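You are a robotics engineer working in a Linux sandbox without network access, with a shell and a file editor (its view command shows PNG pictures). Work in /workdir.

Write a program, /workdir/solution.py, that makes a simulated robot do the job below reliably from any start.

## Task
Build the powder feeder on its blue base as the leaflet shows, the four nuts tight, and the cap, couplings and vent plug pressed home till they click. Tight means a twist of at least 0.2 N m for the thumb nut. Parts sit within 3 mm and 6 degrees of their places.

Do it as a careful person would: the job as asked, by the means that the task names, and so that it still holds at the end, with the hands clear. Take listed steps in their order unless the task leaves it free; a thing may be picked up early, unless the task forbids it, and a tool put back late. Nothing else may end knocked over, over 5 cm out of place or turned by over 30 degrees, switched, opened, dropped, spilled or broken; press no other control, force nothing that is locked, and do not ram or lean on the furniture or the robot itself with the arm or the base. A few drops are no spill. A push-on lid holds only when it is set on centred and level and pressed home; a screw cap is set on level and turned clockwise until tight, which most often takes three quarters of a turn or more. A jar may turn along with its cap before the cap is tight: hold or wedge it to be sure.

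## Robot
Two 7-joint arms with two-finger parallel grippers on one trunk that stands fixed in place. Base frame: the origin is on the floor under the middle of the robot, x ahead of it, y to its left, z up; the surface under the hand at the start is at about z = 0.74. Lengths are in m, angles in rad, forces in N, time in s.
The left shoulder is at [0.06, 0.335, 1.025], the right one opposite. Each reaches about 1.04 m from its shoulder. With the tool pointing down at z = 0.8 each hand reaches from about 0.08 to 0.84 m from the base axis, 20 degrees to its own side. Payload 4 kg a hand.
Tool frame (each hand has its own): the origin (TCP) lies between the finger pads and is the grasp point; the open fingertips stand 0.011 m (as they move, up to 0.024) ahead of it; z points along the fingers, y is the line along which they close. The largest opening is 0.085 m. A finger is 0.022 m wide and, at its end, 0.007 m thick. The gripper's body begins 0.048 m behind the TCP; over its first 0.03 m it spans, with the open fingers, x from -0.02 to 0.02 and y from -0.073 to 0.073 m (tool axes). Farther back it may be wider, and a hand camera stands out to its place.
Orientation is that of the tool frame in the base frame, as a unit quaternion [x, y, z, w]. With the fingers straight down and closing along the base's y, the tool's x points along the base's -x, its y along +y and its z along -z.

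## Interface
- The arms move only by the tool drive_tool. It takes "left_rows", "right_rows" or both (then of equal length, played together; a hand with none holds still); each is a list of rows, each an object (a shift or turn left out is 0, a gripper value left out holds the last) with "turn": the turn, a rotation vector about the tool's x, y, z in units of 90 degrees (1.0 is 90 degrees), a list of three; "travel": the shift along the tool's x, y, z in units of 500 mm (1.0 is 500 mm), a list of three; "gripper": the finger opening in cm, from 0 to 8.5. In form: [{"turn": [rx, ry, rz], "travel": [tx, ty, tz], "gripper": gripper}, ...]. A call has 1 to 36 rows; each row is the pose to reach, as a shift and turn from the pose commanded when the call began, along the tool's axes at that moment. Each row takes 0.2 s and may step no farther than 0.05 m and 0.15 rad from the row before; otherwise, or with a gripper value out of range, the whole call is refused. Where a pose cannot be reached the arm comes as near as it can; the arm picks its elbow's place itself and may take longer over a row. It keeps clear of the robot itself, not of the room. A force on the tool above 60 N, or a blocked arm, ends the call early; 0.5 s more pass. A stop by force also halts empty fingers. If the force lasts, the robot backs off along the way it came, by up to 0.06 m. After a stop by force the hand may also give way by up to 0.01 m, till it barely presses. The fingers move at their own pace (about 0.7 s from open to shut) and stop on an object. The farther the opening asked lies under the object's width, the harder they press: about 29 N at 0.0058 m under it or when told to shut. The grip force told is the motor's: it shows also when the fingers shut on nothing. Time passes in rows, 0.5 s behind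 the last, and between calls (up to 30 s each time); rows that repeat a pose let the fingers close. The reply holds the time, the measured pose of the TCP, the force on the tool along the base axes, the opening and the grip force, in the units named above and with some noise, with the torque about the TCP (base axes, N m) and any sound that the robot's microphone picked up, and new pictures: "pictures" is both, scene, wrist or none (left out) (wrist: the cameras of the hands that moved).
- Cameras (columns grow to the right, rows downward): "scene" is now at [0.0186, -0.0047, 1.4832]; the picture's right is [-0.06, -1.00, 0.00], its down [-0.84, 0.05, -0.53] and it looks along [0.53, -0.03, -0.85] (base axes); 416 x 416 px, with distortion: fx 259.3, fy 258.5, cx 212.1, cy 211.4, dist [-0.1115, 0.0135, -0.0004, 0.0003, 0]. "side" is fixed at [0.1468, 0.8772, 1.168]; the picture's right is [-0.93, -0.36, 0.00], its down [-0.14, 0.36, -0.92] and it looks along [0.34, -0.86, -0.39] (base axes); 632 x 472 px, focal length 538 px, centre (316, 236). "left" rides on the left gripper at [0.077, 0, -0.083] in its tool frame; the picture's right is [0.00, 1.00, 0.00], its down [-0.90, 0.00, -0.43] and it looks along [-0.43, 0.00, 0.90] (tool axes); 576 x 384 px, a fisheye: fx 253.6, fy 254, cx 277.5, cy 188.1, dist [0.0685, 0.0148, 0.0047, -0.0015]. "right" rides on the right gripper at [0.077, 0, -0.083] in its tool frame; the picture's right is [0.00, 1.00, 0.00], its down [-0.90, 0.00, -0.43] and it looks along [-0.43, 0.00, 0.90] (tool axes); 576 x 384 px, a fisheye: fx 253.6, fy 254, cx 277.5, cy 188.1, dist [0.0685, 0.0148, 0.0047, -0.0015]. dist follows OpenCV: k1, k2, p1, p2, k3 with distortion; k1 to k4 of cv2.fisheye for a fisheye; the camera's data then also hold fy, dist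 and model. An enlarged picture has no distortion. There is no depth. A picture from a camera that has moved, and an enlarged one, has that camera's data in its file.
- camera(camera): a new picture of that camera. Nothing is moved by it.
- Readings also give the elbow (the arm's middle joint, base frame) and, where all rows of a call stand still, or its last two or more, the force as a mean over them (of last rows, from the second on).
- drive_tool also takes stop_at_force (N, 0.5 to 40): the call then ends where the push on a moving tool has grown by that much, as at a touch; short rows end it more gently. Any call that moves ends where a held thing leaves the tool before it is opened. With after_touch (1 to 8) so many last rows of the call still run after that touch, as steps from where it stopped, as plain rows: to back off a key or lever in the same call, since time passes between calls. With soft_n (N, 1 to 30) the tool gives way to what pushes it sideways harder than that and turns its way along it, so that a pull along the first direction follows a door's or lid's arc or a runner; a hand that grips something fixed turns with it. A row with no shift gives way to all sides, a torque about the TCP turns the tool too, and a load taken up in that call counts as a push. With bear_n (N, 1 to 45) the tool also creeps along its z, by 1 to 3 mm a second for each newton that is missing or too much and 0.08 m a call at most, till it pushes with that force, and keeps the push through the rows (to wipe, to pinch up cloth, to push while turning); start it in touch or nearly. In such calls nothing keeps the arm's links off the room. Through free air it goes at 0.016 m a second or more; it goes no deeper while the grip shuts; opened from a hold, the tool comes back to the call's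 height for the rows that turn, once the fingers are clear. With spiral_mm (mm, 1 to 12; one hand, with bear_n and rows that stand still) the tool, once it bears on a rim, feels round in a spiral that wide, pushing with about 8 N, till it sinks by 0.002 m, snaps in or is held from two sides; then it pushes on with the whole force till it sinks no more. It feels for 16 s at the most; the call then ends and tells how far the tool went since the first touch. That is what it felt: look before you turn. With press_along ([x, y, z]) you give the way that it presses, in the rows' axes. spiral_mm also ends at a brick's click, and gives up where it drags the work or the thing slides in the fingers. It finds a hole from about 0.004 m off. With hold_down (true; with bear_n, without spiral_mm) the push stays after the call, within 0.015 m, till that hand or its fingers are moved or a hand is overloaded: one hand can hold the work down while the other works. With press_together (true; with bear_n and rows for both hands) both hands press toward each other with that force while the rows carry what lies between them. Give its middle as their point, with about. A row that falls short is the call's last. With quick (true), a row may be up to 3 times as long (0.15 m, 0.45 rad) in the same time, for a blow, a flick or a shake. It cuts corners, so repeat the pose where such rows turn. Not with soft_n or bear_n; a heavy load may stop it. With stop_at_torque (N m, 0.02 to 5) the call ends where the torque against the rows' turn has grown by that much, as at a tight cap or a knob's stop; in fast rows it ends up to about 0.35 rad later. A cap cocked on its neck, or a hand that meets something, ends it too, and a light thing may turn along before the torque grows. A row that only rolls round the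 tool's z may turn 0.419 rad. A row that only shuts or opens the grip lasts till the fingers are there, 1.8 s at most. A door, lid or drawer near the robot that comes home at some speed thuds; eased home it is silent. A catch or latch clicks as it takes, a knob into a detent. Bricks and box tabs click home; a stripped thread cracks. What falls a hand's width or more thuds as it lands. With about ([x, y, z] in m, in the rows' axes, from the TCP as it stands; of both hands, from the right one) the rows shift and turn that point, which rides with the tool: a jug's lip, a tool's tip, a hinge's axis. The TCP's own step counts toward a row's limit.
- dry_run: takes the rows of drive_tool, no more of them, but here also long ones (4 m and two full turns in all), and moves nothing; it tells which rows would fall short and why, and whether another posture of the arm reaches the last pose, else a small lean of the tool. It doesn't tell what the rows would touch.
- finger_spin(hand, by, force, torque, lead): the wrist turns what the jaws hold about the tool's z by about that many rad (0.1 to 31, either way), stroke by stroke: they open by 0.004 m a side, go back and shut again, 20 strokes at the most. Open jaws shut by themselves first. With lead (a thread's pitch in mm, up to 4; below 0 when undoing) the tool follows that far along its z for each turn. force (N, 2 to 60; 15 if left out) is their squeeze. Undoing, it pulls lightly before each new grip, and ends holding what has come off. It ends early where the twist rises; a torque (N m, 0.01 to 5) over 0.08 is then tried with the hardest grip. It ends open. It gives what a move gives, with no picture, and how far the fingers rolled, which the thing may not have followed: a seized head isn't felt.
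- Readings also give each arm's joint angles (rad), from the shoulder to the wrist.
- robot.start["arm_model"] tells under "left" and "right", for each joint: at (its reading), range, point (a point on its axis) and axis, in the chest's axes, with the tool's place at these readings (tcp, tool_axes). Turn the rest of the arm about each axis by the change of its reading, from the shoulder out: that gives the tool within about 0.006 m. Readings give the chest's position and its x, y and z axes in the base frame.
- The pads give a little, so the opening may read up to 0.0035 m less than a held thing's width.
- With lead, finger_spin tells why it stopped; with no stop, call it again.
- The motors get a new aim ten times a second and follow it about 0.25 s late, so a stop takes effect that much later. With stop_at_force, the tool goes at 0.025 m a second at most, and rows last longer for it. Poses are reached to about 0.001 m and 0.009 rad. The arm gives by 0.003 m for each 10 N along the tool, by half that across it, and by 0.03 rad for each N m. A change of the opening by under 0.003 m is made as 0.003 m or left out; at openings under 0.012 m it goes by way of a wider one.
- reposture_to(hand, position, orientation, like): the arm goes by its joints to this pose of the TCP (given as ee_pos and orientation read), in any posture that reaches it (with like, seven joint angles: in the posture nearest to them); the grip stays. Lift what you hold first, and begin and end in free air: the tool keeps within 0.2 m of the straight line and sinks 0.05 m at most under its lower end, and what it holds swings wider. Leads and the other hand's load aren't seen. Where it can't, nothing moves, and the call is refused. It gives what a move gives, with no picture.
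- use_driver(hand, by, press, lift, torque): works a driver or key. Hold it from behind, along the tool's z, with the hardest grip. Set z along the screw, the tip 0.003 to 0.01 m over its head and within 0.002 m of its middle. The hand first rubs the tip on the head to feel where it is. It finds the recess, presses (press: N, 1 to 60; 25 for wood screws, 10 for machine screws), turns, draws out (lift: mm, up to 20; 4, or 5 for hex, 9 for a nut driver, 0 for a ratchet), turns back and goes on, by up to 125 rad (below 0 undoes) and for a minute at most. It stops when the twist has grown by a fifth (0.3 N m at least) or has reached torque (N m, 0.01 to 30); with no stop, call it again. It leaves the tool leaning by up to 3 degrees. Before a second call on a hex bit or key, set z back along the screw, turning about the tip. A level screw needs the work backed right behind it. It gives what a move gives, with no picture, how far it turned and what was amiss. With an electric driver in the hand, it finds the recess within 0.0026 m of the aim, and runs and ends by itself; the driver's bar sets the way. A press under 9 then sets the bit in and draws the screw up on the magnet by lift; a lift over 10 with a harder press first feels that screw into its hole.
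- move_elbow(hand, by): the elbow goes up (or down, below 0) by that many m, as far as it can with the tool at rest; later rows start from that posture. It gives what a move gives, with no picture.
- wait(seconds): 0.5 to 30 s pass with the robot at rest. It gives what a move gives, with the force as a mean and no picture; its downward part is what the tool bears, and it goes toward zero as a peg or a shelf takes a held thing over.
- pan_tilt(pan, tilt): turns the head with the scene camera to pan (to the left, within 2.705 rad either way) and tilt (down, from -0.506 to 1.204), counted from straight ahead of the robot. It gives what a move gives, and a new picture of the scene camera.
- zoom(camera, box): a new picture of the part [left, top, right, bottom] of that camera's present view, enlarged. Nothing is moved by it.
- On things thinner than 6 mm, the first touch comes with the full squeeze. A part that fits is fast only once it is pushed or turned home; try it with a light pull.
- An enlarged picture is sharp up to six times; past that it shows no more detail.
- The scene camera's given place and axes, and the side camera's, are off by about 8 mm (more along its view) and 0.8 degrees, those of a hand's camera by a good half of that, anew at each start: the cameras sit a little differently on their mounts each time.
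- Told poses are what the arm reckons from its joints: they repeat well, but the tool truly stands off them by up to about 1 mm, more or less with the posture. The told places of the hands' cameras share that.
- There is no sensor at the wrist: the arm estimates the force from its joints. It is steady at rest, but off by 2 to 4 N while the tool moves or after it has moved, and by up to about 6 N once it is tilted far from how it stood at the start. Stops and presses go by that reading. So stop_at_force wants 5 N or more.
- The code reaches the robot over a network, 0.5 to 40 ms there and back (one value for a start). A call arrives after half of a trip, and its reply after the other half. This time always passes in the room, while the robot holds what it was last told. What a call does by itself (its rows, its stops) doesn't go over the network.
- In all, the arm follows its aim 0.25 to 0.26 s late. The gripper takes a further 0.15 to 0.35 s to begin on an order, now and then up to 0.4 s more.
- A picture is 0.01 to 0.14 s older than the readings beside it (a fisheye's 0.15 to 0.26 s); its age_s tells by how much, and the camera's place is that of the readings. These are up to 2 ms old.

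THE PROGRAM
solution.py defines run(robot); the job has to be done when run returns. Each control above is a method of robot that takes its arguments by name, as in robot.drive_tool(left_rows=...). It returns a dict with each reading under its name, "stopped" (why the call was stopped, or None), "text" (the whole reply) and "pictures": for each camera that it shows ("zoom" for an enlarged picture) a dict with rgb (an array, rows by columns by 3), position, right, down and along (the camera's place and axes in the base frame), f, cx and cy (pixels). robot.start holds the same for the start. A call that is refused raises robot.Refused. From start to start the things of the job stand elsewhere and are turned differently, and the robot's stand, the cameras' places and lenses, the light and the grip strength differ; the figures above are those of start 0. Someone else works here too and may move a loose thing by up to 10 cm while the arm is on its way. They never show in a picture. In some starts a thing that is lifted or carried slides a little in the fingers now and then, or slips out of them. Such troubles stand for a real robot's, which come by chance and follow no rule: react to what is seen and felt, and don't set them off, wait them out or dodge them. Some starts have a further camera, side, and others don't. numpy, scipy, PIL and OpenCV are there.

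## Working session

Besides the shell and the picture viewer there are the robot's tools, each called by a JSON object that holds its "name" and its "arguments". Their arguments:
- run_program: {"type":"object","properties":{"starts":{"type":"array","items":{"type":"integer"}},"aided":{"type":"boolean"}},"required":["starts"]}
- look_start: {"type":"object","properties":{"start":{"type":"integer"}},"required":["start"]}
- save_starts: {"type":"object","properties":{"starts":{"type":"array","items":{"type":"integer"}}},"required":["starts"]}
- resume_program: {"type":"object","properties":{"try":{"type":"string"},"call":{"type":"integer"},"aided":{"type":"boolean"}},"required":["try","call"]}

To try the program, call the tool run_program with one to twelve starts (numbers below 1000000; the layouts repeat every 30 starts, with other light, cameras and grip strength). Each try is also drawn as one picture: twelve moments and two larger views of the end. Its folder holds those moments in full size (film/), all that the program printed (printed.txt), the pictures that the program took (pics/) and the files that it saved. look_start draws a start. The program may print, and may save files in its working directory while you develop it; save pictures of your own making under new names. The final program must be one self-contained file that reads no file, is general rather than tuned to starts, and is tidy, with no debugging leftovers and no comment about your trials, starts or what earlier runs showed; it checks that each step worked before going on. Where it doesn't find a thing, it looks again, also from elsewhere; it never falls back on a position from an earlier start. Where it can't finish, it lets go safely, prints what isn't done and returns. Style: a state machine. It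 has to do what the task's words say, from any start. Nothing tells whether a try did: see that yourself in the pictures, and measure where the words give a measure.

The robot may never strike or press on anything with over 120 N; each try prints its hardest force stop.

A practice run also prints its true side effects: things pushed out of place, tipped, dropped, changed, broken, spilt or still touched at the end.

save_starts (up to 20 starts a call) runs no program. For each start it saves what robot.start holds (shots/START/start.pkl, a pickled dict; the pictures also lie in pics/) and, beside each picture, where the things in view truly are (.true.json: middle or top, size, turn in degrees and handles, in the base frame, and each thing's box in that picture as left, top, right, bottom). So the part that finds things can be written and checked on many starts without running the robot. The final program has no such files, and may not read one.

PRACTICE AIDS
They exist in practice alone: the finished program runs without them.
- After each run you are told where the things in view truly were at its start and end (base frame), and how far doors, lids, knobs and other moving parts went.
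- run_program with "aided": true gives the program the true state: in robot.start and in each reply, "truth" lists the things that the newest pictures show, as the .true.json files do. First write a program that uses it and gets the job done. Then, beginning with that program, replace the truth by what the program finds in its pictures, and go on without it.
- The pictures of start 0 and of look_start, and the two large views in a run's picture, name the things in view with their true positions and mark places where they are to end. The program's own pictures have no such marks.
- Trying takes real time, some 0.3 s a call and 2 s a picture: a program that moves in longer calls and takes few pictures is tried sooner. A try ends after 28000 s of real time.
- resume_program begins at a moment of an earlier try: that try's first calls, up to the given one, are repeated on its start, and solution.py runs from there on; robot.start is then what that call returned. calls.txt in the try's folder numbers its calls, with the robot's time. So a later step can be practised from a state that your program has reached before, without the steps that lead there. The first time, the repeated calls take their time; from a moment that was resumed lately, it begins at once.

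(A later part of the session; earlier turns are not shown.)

```bash
cd /workdir && cat src/30_vision.py
```

```text
# ---------------------------------------------------------------------------
# Pictures and model fitting
# ---------------------------------------------------------------------------

TOLD_MOUNT = frame((77.0, 0.0, -83.0), [[0, -1, 0], [1, 0, 0], [0, 0, 1]]) @ turn(-X * 25.5 * DEG)
EDGE_BINS = 8

# Each paint's tint against that of the table, and how far it may stray.
PAINTS = {
    "wood": ((0.0, 0.0, -0.1), (0.08, 0.11, 0.6)),
    "blue": ((-0.55, 0.8, -0.45), (0.35, 0.33, 1.0)),
    "green": ((-0.9, -0.15, -0.15), (0.45, 0.3, 1.0)),
    "red": ((0.7, 0.1, -0.7), (0.4, 0.3, 1.0)),
    "orange": ((0.35, -0.4, -0.3), (0.2, 0.35, 1.0)),
    "yellow": ((-0.02, -0.75, 0.0), (0.17, 0.45, 0.8)),
    "brass": ((0.04, -0.5, -0.2), (0.2, 0.36, 1.1)),
    "white": ((-0.17, 0.28, 0.25), (0.14, 0.19, 0.6)),
    "metal": ((-0.19, 0.32, 0.0), (0.14, 0.18, 1.0)),
    "slate": ((-0.22, 0.38, -0.7), (0.15, 0.2, 0.6)),
    "black": ((-0.12, 0.24, -1.2), (0.2, 0.28, 0.7)),
    "clear": ((-0.11, 0.17, 0.0), (0.11, 0.15, 0.5)),
}
SHINY = ("brass", "metal", "white", "clear")


def sample(image, uv):
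    """Bilinear values of an image at pixel positions of any shape."""
    flat = uv.reshape(-1, 2).astype(np.float32) - 0.5
    padded = np.zeros((-(-len(flat) // 512) * 512, 2), np.float32)
    padded[:len(flat)] = flat
    values = cv2.remap(image, padded.reshape(-1, 512, 2), None, cv2.INTER_LINEAR,
                       borderMode=cv2.BORDER_CONSTANT)
    return values.reshape(len(padded), -1)[:len(flat)].reshape(uv.shape[:-1] + image.shape[2:])


def likeness(tints, paint):
    """How much tints look like a paint, from 0 to 1."""
    middle, spread = np.array(PAINTS[paint], np.float32)
    alike = 1 / (1 + (((tints[..., :3] - middle) / spread) ** 2).sum(-1) ** 3)
    return np.maximum(alike, tints[..., 3]) if paint in SHINY else alike


class View:
    """A picture, its camera's pose, and the things that rode with the camera."""

    def __init__(self, picture, mount=TOLD_MOUNT, riders=(), wood=None):
        self.rgb = np.ascontiguousarray(picture["rgb"])
        self.focal = np.array([picture["f"], picture.get("fy", picture["f"])])
        self.centre = np.array([picture["cx"], picture["cy"]])
        self.size = np.array(self.rgb.shape[1::-1])
        self.lens = picture["dist"] if picture.get("model") == "fisheye" else None
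        axes = np.array([picture["right"], picture["down"], picture["along"]]).T
        told = frame(1000 * np.array(picture["position"]), Rotation.from_matrix(axes).as_matrix())
        self.tool = told @ inverse(TOLD_MOUNT)
        self.riders = [(model, self.tool @ pose) for model, pose in riders]
        self.wood = wood
        self.set_mount(mount)

    def set_mount(self, mount):
        self.pose = self.tool @ mount
        self.back, self.eye = inverse(self.pose), place(self.pose)

    def image_of(self, local):
        """Pixels of points given in the camera's frame."""
        if self.lens is None:
            return self.centre + self.focal * local[..., :2] / np.maximum(local[..., 2:], 1e-3)
        radius = np.linalg.norm(local[..., :2], axis=-1, keepdims=True) + 1e-9
        angle = np.arctan2(radius, local[..., 2:])
        bent = angle * (1 + sum(k * angle ** (2 * i + 2) for i, k in enumerate(self.lens)))
        return self.centre + self.focal * local[..., :2] / radius * bent

    def project(self, points):
        return self.image_of(apply(self.back, points))

    def rays(self, uv):
        local = (np.asarray(uv, float) - self.centre) / self.focal
        return np.concatenate([local, np.ones_like(local[..., :1])], -1) @ self.pose[:3, :3].T

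    def on_level(self, uv, z):
        rays = self.rays(uv)
        return self.eye + rays * (z - self.eye[2]) / rays[..., 2:]

    def contains(self, uv, margin=3):
        return np.all((uv > margin) & (uv < self.size - margin), axis=-1)

    def scale(self, point):
        """Pixels per mm at a point."""
        return self.focal[0] / max(apply(self.back, point)[2], 1.0)

    def shows(self, points, others=()):
        """Which points lie in the picture with nothing known before them."""
        seen = self.contains(self.project(points))
        seen[seen] = ~hidden(self.eye, points[seen], [*others, *self.riders])
        return seen

    def tints(self):
        """At a third of the size: logs of red over green, blue over green and green; and glare."""
        small = cv2.resize(self.rgb, tuple(self.size // 3), interpolation=cv2.INTER_AREA)
        red, green, blue = np.moveaxis(np.log(small + np.float32(8)), 2, 0)
        return np.dstack([red - green, blue - green, green, small[..., :2].min(2) > 238])

    def tint_at(self, points):
        """The tints that the picture has at these points, against that of the table."""
        return sample(self.tints, np.clip(self.project(points), 2, self.size - 2) / 3) - self.wood

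    @functools.lru_cache(maxsize=8)
    def gradients(self):
        """Gradients along u and v of brightness and colour, in 1/32 of the picture's grain."""
        log = np.log(self.rgb.astype(np.float32) + 30)
        red, green, blue = np.moveaxis(log, 2, 0)
        along_u, along_v = [], []
        for plane, blur in (((red + green + blue) / 3, 0.9), ((red - blue) / 2, 1.2),
                            (green - (red + blue) / 2, 1.2)):
            plane = cv2.GaussianBlur(plane, (0, 0), blur)
            du, dv = cv2.Scharr(plane, -1, 1, 0), cv2.Scharr(plane, -1, 0, 1)
            grain = max(0.75 * (np.median(np.abs(du[::5, ::5])) + np.median(np.abs(dv[::5, ::5]))), 0.038)
            along_u.append((32 / grain * du).astype(np.int16))
            along_v.append((32 / grain * dv).astype(np.int16))
        return cv2.merge(along_u), cv2.merge(along_v)

    def ridges(self):
        """The weight of the sharp edge at each pixel and the direction across it, both in bytes."""
        gu, gv = (g.astype(np.float32) / 32 for g in self.gradients())
        uu, vv, uv = (np.einsum("ijk,ijk->ij", a, b) for a, b in ((gu, gu), (gv, gv), (gu, gv)))
        angle = 0.5 * np.arctan2(2 * uv, uu - vv)
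        strength = np.sqrt((uu + vv + np.hypot(uu - vv, 2 * uv)) / 2)
        v, u = np.nonzero(strength > 1.5)
        at, across = np.stack([u, v], 1) + 0.5, np.stack([np.cos(angle[v, u]), np.sin(angle[v, u])], 1)
        weight = np.zeros(strength.shape, np.uint8)
        if len(at):
            near, far = ([sample(strength, at + side * gap * across) for side in (-1, 1)] for gap in (1, 3))
            here = strength[v, u]
            weight[v, u] = 255 * (here >= np.maximum(*near)) * edge_weight(here - np.minimum(*far))
        return weight, (angle % math.pi * 255.9 / math.pi).astype(np.uint8)

    @functools.lru_cache(maxsize=8)
    def edge_maps(self, blur):
        """For each edge direction, how close each pixel is to a sharp edge of that direction."""
        weight, angle = self.ridges
        disc = cv2.getStructuringElement(cv2.MORPH_ELLIPSE, (2 * blur + 1,) * 2)
        width = 256 // EDGE_BINS
        along = [np.abs((angle - np.uint8(k * width)).view(np.int8).astype(np.int16)) < 0.85 * width
                 for k in range(EDGE_BINS)]
        return np.array([cv2.GaussianBlur(cv2.dilate(weight * mask, disc), (0, 0), 0.6 * blur) for mask in along])


def edge_weight(strength):
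    """0 for grain, near 1 for a plain edge."""
    excess = np.maximum(strength - 1.5, 0)
    return excess / (excess + 2.5)


class Outline:
    """The points on a model's edges that a view shows, with the edges' normals in the picture."""

    def __init__(self, view, model, pose, others=(), spacing=5.0):
        self.view = view
        self.scale = view.scale(apply(pose, model.middle))
        local, tangents, numbers = model.edges(apply(inverse(pose), view.eye), spacing / self.scale)
        points = apply(pose, local)
        uv = view.project(points)
        keep = np.flatnonzero(view.shows(points, [(model, pose), *others]))
        along = view.project(points[keep] + 0.1 * tangents[keep] @ pose[:3, :3].T) - uv[keep]
        clear = np.linalg.norm(along, axis=1) > 0.012 * self.scale
        keep, along = keep[clear], unit(along[clear])
        self.local, self.points, self.uv, self.numbers = local[keep], points[keep], uv[keep], numbers[keep]
        self.along, self.normals = along, along[:, ::-1] * [1, -1]

    def __len__(self):
        return len(self.uv)

    def offsets(self, reach):
        """Offset in pixels from each point to the likeliest edge within reach, and its weight."""
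        steps = np.arange(-math.ceil(reach) - 3, math.ceil(reach) + 3.1, 0.5)
        uv = (self.uv[:, None, None] + steps[None, :, None, None] * self.normals[:, None, None]
              + np.array([-2.0, 0, 2.0])[None, None, :, None] * self.along[:, None, None])
        gu, gv = (sample(g, uv).mean(2) / 32 for g in self.view.gradients())
        profile = np.linalg.norm(gu * self.normals[:, None, :1] + gv * self.normals[:, None, 1:], axis=2)
        mid, before, after = profile[:, 6:-6], profile[:, 5:-7], profile[:, 7:-5]
        sharp = edge_weight(mid - np.minimum(profile[:, :-12], profile[:, 12:]))
        sharp *= (mid >= before) & (mid > after)
        where = steps[6:-6] + 0.25 * (after - before) / np.maximum(2 * mid - before - after, 1e-6)
        best = np.argmax(sharp * np.exp(-2 * (steps[6:-6] / reach) ** 2), axis=1)
        rows = np.arange(len(best))
        weight = sharp[rows, best]
        return np.where(weight > 0, where[rows, best], 0), weight

    def slopes(self, origin):
        """Pixels along the normals for a shift of the points and for a turn about the origin."""
        moved = np.stack([self.view.project(self.points + 0.01 * axis) - self.uv for axis in (X, Y, Z)], 1)
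        by_shift = np.einsum("nij,nj->ni", moved, self.normals) / 0.01
        return np.hstack([by_shift, np.cross(self.points - origin, by_shift)])


def moved(pose, six):
    """A pose shifted and turned about its own origin, along the axes of the base frame."""
    return frame(place(pose) + six[:3], turn(six[3:])[:3, :3] @ pose[:3, :3])


def agreement(outline, tolerance=0.25):
    """The share of an outline that lies on edges of the picture."""
    if len(outline) < 8:
        return 0.0
    reach = max(1.2, tolerance * outline.scale)
    offsets, weights = outline.offsets(2 * reach)
    return float(np.mean(np.minimum(2 * weights, 1) * np.exp(-0.5 * (offsets / reach) ** 2)))


def scan(model, poses, views, grid, step, others=()):
    """Edge score of each pose (rows) moved by each shift of the grid (columns)."""
    scores = np.zeros((len(poses), len(grid)))
    for k, pose in enumerate(poses):
        count = 0
        for view in views:
            outline = Outline(view, model, pose, others, spacing=max(4.0, view.scale(place(pose)) * step))
            if len(outline) < 8:
                continue
            maps = view.edge_maps(int(np.clip(round(0.6 * step * outline.scale), 1, 12)))
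            thin = slice(None, None, len(outline) // 250 + 1)
            normals = outline.normals[thin]
            bins = np.round(np.arctan2(normals[:, 1], normals[:, 0]) * EDGE_BINS / math.pi).astype(int)
            local = apply(view.back, outline.points[thin])[None] + (grid @ view.back[:3, :3].T)[:, None]
            u, v = np.moveaxis(np.clip(view.image_of(local), 0, view.size - 1).astype(int), 2, 0)
            scores[k] += maps[bins % EDGE_BINS, v, u].mean(1) * len(outline) ** 0.5
            count += len(outline) ** 0.5
        scores[k] /= 255 * max(count, 1)
    return scores


def lattice(reach, step, axes=(X, Y)):
    """Shifts on a grid along the axes, as far as reach (one number, or one for each axis)."""
    reach = np.broadcast_to(reach, len(axes))
    ticks = [np.arange(-(r // step), r // step + 1) * step for r in reach]
    return np.array(list(itertools.product(*ticks))) @ np.array(axes)


def polish(model, pose, views, spread, others=(), reaches=(1.2, 0.7, 0.4, 0.3), axes=None):
    """Fits a pose to the edges of the views.

    spread holds how far the pose may be off along and about each of the axes, 0 where it is known.
    """
    basis = np.kron(np.eye(2), np.eye(3) if axes is None else axes) * np.asarray(spread, float)
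    total = np.zeros(6)
    for reach in reaches:
        rows, offsets, weights = [], [], []
        for view in views:
            outline = Outline(view, model, pose, others)
            if len(outline):
                pixels = max(reach * outline.scale, 1.5)
                offset, weight = outline.offsets(pixels)
                rows.append(outline.slopes(place(pose)) @ basis / pixels)
                offsets.append(offset / pixels)
                weights.append(weight)
        if not rows:
            break
        change = robust_step(np.vstack(rows), np.concatenate(offsets), np.concatenate(weights), total)
        total += change
        pose = moved(pose, basis @ change)
    return pose


def robust_step(rows, offsets, weights, total):
    """Least squares that shrugs off wrong matches; total + result is held toward zero."""
    change = np.zeros(rows.shape[1])
    for width in (0.6, 0.45, 0.3, 0.25):
        w = weights / (1 + ((offsets - rows @ change) / width) ** 2) ** 2
        normal = rows.T @ (rows * w[:, None]) + np.eye(len(change))
        change = np.linalg.solve(normal, rows.T @ (w * offsets) - total)
    return change


def support(model, pose, views, others=()):
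    outlines = [Outline(view, model, pose, others) for view in views]
    count = sum(len(outline) for outline in outlines)
    return sum(agreement(outline) * len(outline) for outline in outlines) / max(count, 1)


def refit(model, pose, views, grid, spread, others=(), turns=((0, 0, 0),), axes=None):
    """Tries the shifts of a grid and the turns on a pose, and polishes the best outcome."""
    middle = frame(apply(pose, model.middle))
    poses = [middle @ turn(vector) @ inverse(middle) @ pose for vector in turns]
    scores = scan(model, poses, views, grid, 0.7, others) - 0.002 * np.linalg.norm(grid, axis=1)
    best, nudge = np.unravel_index(scores.argmax(), scores.shape)
    return polish(model, frame(grid[nudge]) @ poses[best], views, spread, others, axes=axes)


def wood_tint(views):
    """The tint of the table top in one camera's pictures."""
    tints = np.vstack([view.tints[::4, ::4].reshape(-1, 4) for view in views])
    wooden = (np.abs(tints[:, 0] - 0.25) < 0.18) & (np.abs(tints[:, 1] + 0.42) < 0.22) & (tints[:, 3] == 0)
    return np.median(tints[wooden], axis=0)


def paint_match(model, pose, views, others=()):
    """The share of a thing's visible surface that has the right colour."""
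    local, paints = model.skin
    points, matches = apply(pose, local), [np.zeros(1)]
    for view in views:
        seen = view.shows(points, [(model, pose), *others])
        matches += [likeness(view.tint_at(points[seen & (paints == paint)]), paint) for paint in set(paints[seen])]
    return float(np.concatenate(matches).mean())
```

```bash
cd /workdir && cat src/35_search.py
```

```text
# ---------------------------------------------------------------------------
# Finding things on the table
# ---------------------------------------------------------------------------

CELL = 3.0
GROUND = np.stack(np.meshgrid(np.arange(90, 1200, CELL), np.arange(-870, 960, CELL), TABLE_Z,
                              indexing="ij"), -1)[:, :, 0].astype(np.float32)
PLAUSIBLE, LIKELY, CERTAIN = 0.38, 0.52, 0.7


def peaks(values, gap, least):
    """Indices of the local maxima of a map, gap cells apart at least."""
    size = 2 * int(gap) + 1
    tops = (values >= cv2.dilate(values, np.ones((size, size), np.uint8))) & (values > least)
    return [tuple(index) for index in np.argwhere(tops)]


def overlap(a, b):
    """Whether two shapes, (model, pose) pairs, would lie well inside each other."""
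    (small, small_pose), (large, large_pose) = sorted((a, b), key=lambda shape: shape[0].radius)
    relative = inverse(large_pose) @ small_pose
    if np.linalg.norm(apply(relative, small.middle) - large.middle) > small.radius + large.radius:
        return False
    return np.mean(large.distance(apply(relative, small.skin[0])) < -2.5) > 0.3


@dataclass(eq=False)
class Find:
    """A pose at which a station seems to show a thing, and how well, from 0 to 1."""

    kind: Kind
    pose: np.ndarray
    station: "Station"
    score: float

    @property
    def middle(self):
        return apply(self.pose, self.kind.model.middle)

    def claims(self, other):
        """Whether this find takes up the pixels that the other one rests on."""
        behind = other.station.along_sight(apply(other.pose, other.kind.model.skin[0]), 0.0)
        covered = hidden(other.station.eye, behind, [(self.kind.model, self.pose)])
        gap = np.linalg.norm(self.middle - other.middle)
        return covered.mean() > 0.4 or gap < 0.6 * min(self.kind.model.radius, other.kind.model.radius)


def best_find(finds):
    return max(finds, key=lambda find: find.score)


class Station:
    """The views from one place."""

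    def __init__(self, views):
        self.views, self.eye = views, views[0].eye

    def ground(self):
        """Which cells of the table's plane the views show, and their tints."""
        seen, tints = np.zeros(GROUND.shape[:2], bool), np.zeros((*GROUND.shape[:2], 4), np.float32)
        for view in self.views:
            shown = view.shows(GROUND.reshape(-1, 3)).reshape(seen.shape)
            tints[shown] = view.tint_at(GROUND[shown])
            seen |= shown
        return seen, tints

    def paint_map(self, paint, area=True):
        seen, tints = self.ground
        found = np.zeros(seen.shape, np.float32)
        found[seen & area] = likeness(tints[seen & area], paint)
        return found

    def along_sight(self, points, z):
        """Where the sight lines through the points are at the height z."""
        return self.eye + (points - self.eye) * (z - self.eye[2]) / (points[..., 2:] - self.eye[2])

    def floor_behind(self, point, known):
        """The height at which the sight line to a point of the table first meets something."""
        ray = point - self.eye
        hits = [model.hit(apply(inverse(pose), self.eye), ray[None] @ pose[:3, :3])[0] for model, pose in known]
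        return self.eye[2] + min([1.0, *hits]) * ray[2]

    def views_of(self, point, radius=0.0):
        return [view for view in self.views if view.contains(view.project(point), -radius * view.scale(point))]

    def share_shown(self, model, pose, known):
        points = apply(pose, model.skin[0][::3])
        return float(np.any([view.shows(points, known) for view in self.views], axis=0).mean())

    def judge(self, kind, pose, known):
        model = kind.model
        shown = self.share_shown(model, pose, known)
        if shown < 0.3 or any(overlap((model, pose), shape) for shape in known):
            return Find(kind, pose, self, 0.0)
        views = self.views_of(apply(pose, model.middle), model.radius)
        colour = min(1, 0.2 + 1.3 * paint_match(model, pose, views, known))
        usual = 1.0 if pose[2, 2] > -0.9 else 0.9
        return Find(kind, pose, self, support(model, pose, views, known) * colour * min(1, 0.4 + shown) * usual)

    def best_of(self, kind, poses, known, reach, keep=1):
        """Shifts and fits the poses, and gives the likeliest one."""
        model = kind.model
        views = self.views_of(apply(poses[0], model.middle), 0.7 * model.radius)
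        step = np.clip(model.radius / 14, 1.2, 6)
        grid = lattice(reach, step)
        scores = scan(model, poses, views, grid, step, known)
        fitted = [polish(model, frame(grid[scores[k].argmax()]) @ poses[k], views, (step, step, 0, 0, 0, 0.1),
                         known, reaches=(1.5 * step, 0.8 * step, 1.0, 0.5))
                  for k in np.argsort(-scores.max(1))[:keep]]
        return best_find([self.judge(kind, pose, known) for pose in fitted])

    def follow(self, kind, point, floor, known):
        """The best of the ways in which a thing may rest on the sight line through a point."""
        finds = []
        for rest in kind.rests:
            spot = self.along_sight(point, floor + apply(rest, kind.model.middle)[2]) * [1, 1, 0] + floor * Z
            span = 360 if abs(rest[2, 2]) < 0.99 else 360 // kind.turns if kind.turns else 1
            yaws = np.arange(0, span, 6 if kind.model.radius > 80 else 12) * DEG
            finds.append(self.best_of(kind, [level(spot, yaw) @ rest for yaw in yaws], known,
                                      0.45 * kind.model.radius + 3, keep=2))
            if finds[-1].score > CERTAIN:
                break
        return best_find(finds)


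def table_extent(stations):
    """The table top's least and greatest x and y."""
    wood = np.max([station.paint_map("wood") for station in stations], axis=0) > 0.5
    labels, _ = ndimage.label(ndimage.binary_opening(wood, iterations=2))
    wood = labels == np.bincount(labels[labels > 0]).argmax()
    rows, columns = (np.flatnonzero(count > 0.2 * count.max()) for count in (wood.sum(1), wood.sum(0)))
    return GROUND[rows[0], columns[0], :2], GROUND[rows[-1], columns[-1], :2]


def find_leaflet(stations):
    """The leaflet's pose, from the straight line on which its paper meets the table."""
    count = np.sum([station.ground[0] for station in stations], axis=0).astype(np.float32)
    wood, white, grey = (sum(station.paint_map(paint) for station in stations) / np.maximum(count, 1)
                         for paint in ("wood", "white", "metal"))
    paper, seen = np.maximum(white, grey), np.minimum(count, 1)
    offsets = np.stack(np.meshgrid(*[np.arange(-255, 256, CELL)] * 2, 0, indexing="ij"), -1)[:, :, 0]

    def mean(values, area):
        total, shown = (cv2.filter2D(image, -1, area / area.sum(), borderType=cv2.BORDER_CONSTANT)
                        for image in (values, seen))
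        return total / np.maximum(shown, 0.5)

    best, found = 0.4, None
    for yaw in np.arange(-21, 21.1, 1.5) * DEG:
        behind, aside = offsets @ bearing(yaw), np.abs(offsets @ bearing(yaw + 90 * DEG)) - LEAFLET_WIDTH / 2
        score = (mean(paper, (aside < 0) & (np.abs(behind - 8) < 8))
                 * mean(wood, (aside < 0) & (np.abs(behind + 8) < 8))
                 * mean(paper, (aside < 0) & (np.abs(behind - 80) < 60))
                 * (0.2 + mean(wood, (np.abs(aside - 20) < 15) & (np.abs(behind - 8) < 8))))
        if score.max() > best:
            best, spot = score.max(), GROUND[np.unravel_index(score.argmax(), score.shape)]
            found = level(spot, yaw) @ turn_y(LEAFLET_LEAN)
    return found


class Search:
    """Finds things in the views of some stations, beside or on top of the shapes that are known."""

    def __init__(self, stations, known, table):
        self.stations, self.known = stations, []
        self.bare = {station: station.ground[0] & table for station in stations}
        self.covered = {station: np.zeros_like(table) for station in stations}
        for shape in known:
            self.explain(shape)

    def explain(self, shape):
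        self.known.append(shape)
        for station, bare in self.bare.items():
            behind = hidden(station.eye, GROUND[bare], [shape])
            self.covered[station][bare] = behind & (shape[0] is not LEAFLET)
            bare[bare] = ~behind

    def clues(self, kind, station, on_top):
        """Strength and place, on the table's plane, of what might be such a thing."""
        radius = kind.model.radius
        area = (self.covered if on_top else self.bare)[station]
        blobs = cv2.GaussianBlur(station.paint_map(kind.paint, area), (0, 0), 0.4 * radius / CELL)
        found = [(blobs[index], GROUND[index]) for index in peaks(blobs, 0.5 * radius / CELL, 0.1)]
        if kind.paint == "clear" and not on_top:
            found += [clue for view in station.views for clue in self.rim_clues(kind, station, view)]
        return found

    @staticmethod
    def rim_clues(kind, station, view):
        """Clues from edges alone, for an upright thing that has hardly any colour."""
        middle = view.on_level(view.size / 2, TABLE_Z)
        grid = lattice(0.55 * view.size[0] / view.scale(middle), CELL)
        side = math.isqrt(len(grid))
        scores = scan(kind.model, [level(middle)], [view], grid, CELL).astype(np.float32).reshape(side, side)
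        middles = (middle + kind.model.middle + grid).reshape(side, side, 3)
        return [(3 * scores[index], station.along_sight(middles[index], TABLE_Z))
                for index in peaks(scores, 0.7 * kind.model.radius / CELL, 0.15)]

    def second_opinion(self, find):
        """The find with its score averaged over all the stations that show its place."""
        scores, weights = [], []
        for station in self.stations:
            shown = station.share_shown(find.kind.model, find.pose, self.known)
            if station is find.station or shown > 0.6:
                seen = find if station is find.station else station.best_of(find.kind, [find.pose], self.known, 5)
                scores.append(seen.score)
                weights.append(shown ** 2 + 0.01)
        return replace(find, score=float(np.average(scores, weights=weights)))

    def right_way_round(self, find):
        """The find in that quarter turn in which its marks are seen."""
        model = find.kind.model
        marks = CONNECTOR if model is BASE else model

        def evidence(pose):
            others = [(model, pose), *self.known]
            seen = [station.views_of(place(pose), model.radius) for station in self.stations]
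            return sum(support(marks, pose, views, others) * paint_match(marks, pose, views, others) for views in seen)

        pose = max((find.pose @ turn_z(k * 90 * DEG) for k in range(4)), key=evidence)
        return find.station.judge(find.kind, pose, self.known)

    def candidates(self, kind, places=(), wanted=1, floor=TABLE_Z):
        """Finds of one kind, at the given places and at the clues; with no floor, on top of other things."""
        finds = [station.best_of(kind, [pose], self.known, 3)
                 for pose in places for station in self.stations if station.views_of(place(pose))]
        clues = [(strength * unit(station.eye - point)[2], station, point)
                 for station in self.stations for strength, point in self.clues(kind, station, floor is None)]
        tries = 0
        for _, station, point in sorted(clues, key=lambda clue: -clue[0]):
            good = [find.middle for find in finds if find.score > CERTAIN]
            if len(good) >= wanted or tries >= 12 + 2 * wanted:
                break
            if all(np.linalg.norm(station.along_sight(point, middle[2]) - middle) > kind.model.radius
                   for middle in good):
                finds.append(station.follow(kind, point, floor or station.floor_behind(point, self.known),
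                                            self.known))
                tries += 1
        if finds and kind.turns == 1:
            finds = [self.right_way_round(best_find(finds))]
        return [self.second_opinion(find) for find in finds if find.score > PLAUSIBLE]


# ---------------------------------------------------------------------------
# What is known of the table
# ---------------------------------------------------------------------------


@dataclass(eq=False)
class Thing:
    """A thing and where it was last seen. The fitted ones are built on the base."""

    kind: Kind
    pose: np.ndarray = None
    lost: bool = True
    held: bool = False
    fitted: bool = False

    @property
    def shape(self):
        return self.kind.model, self.pose

    @property
    def middle(self):
        return apply(self.pose, self.kind.model.middle)

    @property
    def heights(self):
        """Its lowest and its highest z."""
        z = apply(self.pose, self.kind.model.corners)[:, 2]
        return z.min(), z.max()

    @property
    def upright(self):
        return self.pose[2, 2] > 0.9

    @property
    def yaw_play(self):
        """How far a fit may turn it about the vertical; not at all where that would not show."""
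        return 0.05 if self.kind.turns or abs(self.pose[2, 2]) < 0.9 else 0.0

    @property
    def loose(self):
        return bool(self.kind.grips) and not (self.lost or self.held or self.fitted)


class World:
    def __init__(self):
        self.things = [Thing(kind) for kind in KINDS.values() for _ in range(4 if kind.name == "nut" else 1)]
        self.rack, self.base, self.cover = self.named("rack"), self.named("base"), self.named("cover")
        self.base.fitted = True
        self.leaflet = None
        self.extent = GROUND[0, 0, :2], GROUND[-1, -1, :2]

    def named(self, name):
        return next(thing for thing in self.things if thing.kind.name == name)

    @property
    def table(self):
        """The cells of the table's plane that the table takes up."""
        return np.all((GROUND[..., :2] > self.extent[0]) & (GROUND[..., :2] < self.extent[1]), axis=2)

    def tokens(self):
        """The things that can be told by their looks: of the feeder, only its widest part."""
        token = self.cover if self.cover.fitted else self.base
        return [thing for thing in self.things if not thing.held and (thing is token or not thing.fitted)]

    def missing(self):
        return [thing for thing in self.tokens() if thing.lost]

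    def shapes(self, *but):
        found = [thing.shape for thing in self.things if not (thing.lost or thing.held or thing in but)]
        return found if self.leaflet is None else [*found, (LEAFLET, self.leaflet)]

    def cloud(self, *but):
        """Points on the surfaces of everything on the table."""
        return np.vstack([np.zeros((0, 3)), *(apply(pose, points) for model, pose in self.shapes(*but)
                                              for points in (model.skin[0], model.corners))])

    def joined(self, thing):
        return [other for other in self.things if other is thing or other.fitted and thing.fitted]

    def found(self, thing, pose):
        """Takes a new pose of a thing; what is built on the base moves as one."""
        change = np.eye(4) if thing.pose is None else pose @ inverse(thing.pose)
        for other in self.joined(thing):
            other.pose, other.lost = pose if other is thing else change @ other.pose, False

    def lose(self, thing):
        for other in self.joined(thing):
            other.lost = True

    def burden(self, thing):
        """A loose thing that lies on top of this one, or None."""
        return next((other for other in self.things if other.loose and other is not thing
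                     and other.heights[0] > thing.middle[2]
                     and np.linalg.norm((other.middle - thing.middle)[:2]) < thing.kind.model.radius), None)

    def fitted_at(self, kind, pose):
        return next((thing for thing in self.things if thing.kind is kind and thing.fitted
                     and np.linalg.norm(place(thing.pose) - place(pose)) < 20), None)

    def sockets(self, kind):
        return [] if self.rack.lost else [self.rack.pose @ socket for socket in kind.sockets]

    def review(self, station):
        """Takes those things for lost that a station should show well and does not."""
        for thing in self.tokens():
            if not thing.lost and station.share_shown(*thing.shape, self.shapes(*self.joined(thing))) > 0.9:
                if station.best_of(thing.kind, [thing.pose], self.shapes(thing), 5).score < 0.6 * PLAUSIBLE:
                    self.lose(thing)

    def find_missing(self, stations, least):
        """Looks for the large things in turn, for the small ones together, and last on top of other things."""
        search = Search(stations, self.shapes(), self.table)
        for thing in self.missing():
            if thing.kind.model.radius > 45:
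                floor = thing.pose[2, 3] if thing is self.cover and thing.fitted else TABLE_Z
                self.assign(search, search.candidates(thing.kind, floor=floor), least)
        kinds = [thing.kind for thing in self.missing() if thing.kind.model.radius <= 45]
        self.assign(search, [find for kind in dict.fromkeys(kinds)
                             for find in search.candidates(kind, self.sockets(kind), kinds.count(kind))], least)
        kinds = dict.fromkeys(thing.kind for thing in self.missing() if thing.kind.grips and not thing.fitted)
        self.assign(search, [find for kind in kinds for find in search.candidates(kind, floor=None)], least)

    def assign(self, search, finds, least):
        taken = []
        for find in sorted(finds, key=lambda find: -find.score):
            thing = next((thing for thing in self.missing() if thing.kind is find.kind), None)
            if thing and find.score > least and not any(other.claims(find) for other in taken):
                self.found(thing, find.pose)
                taken.append(find)
                search.explain(thing.shape)
```

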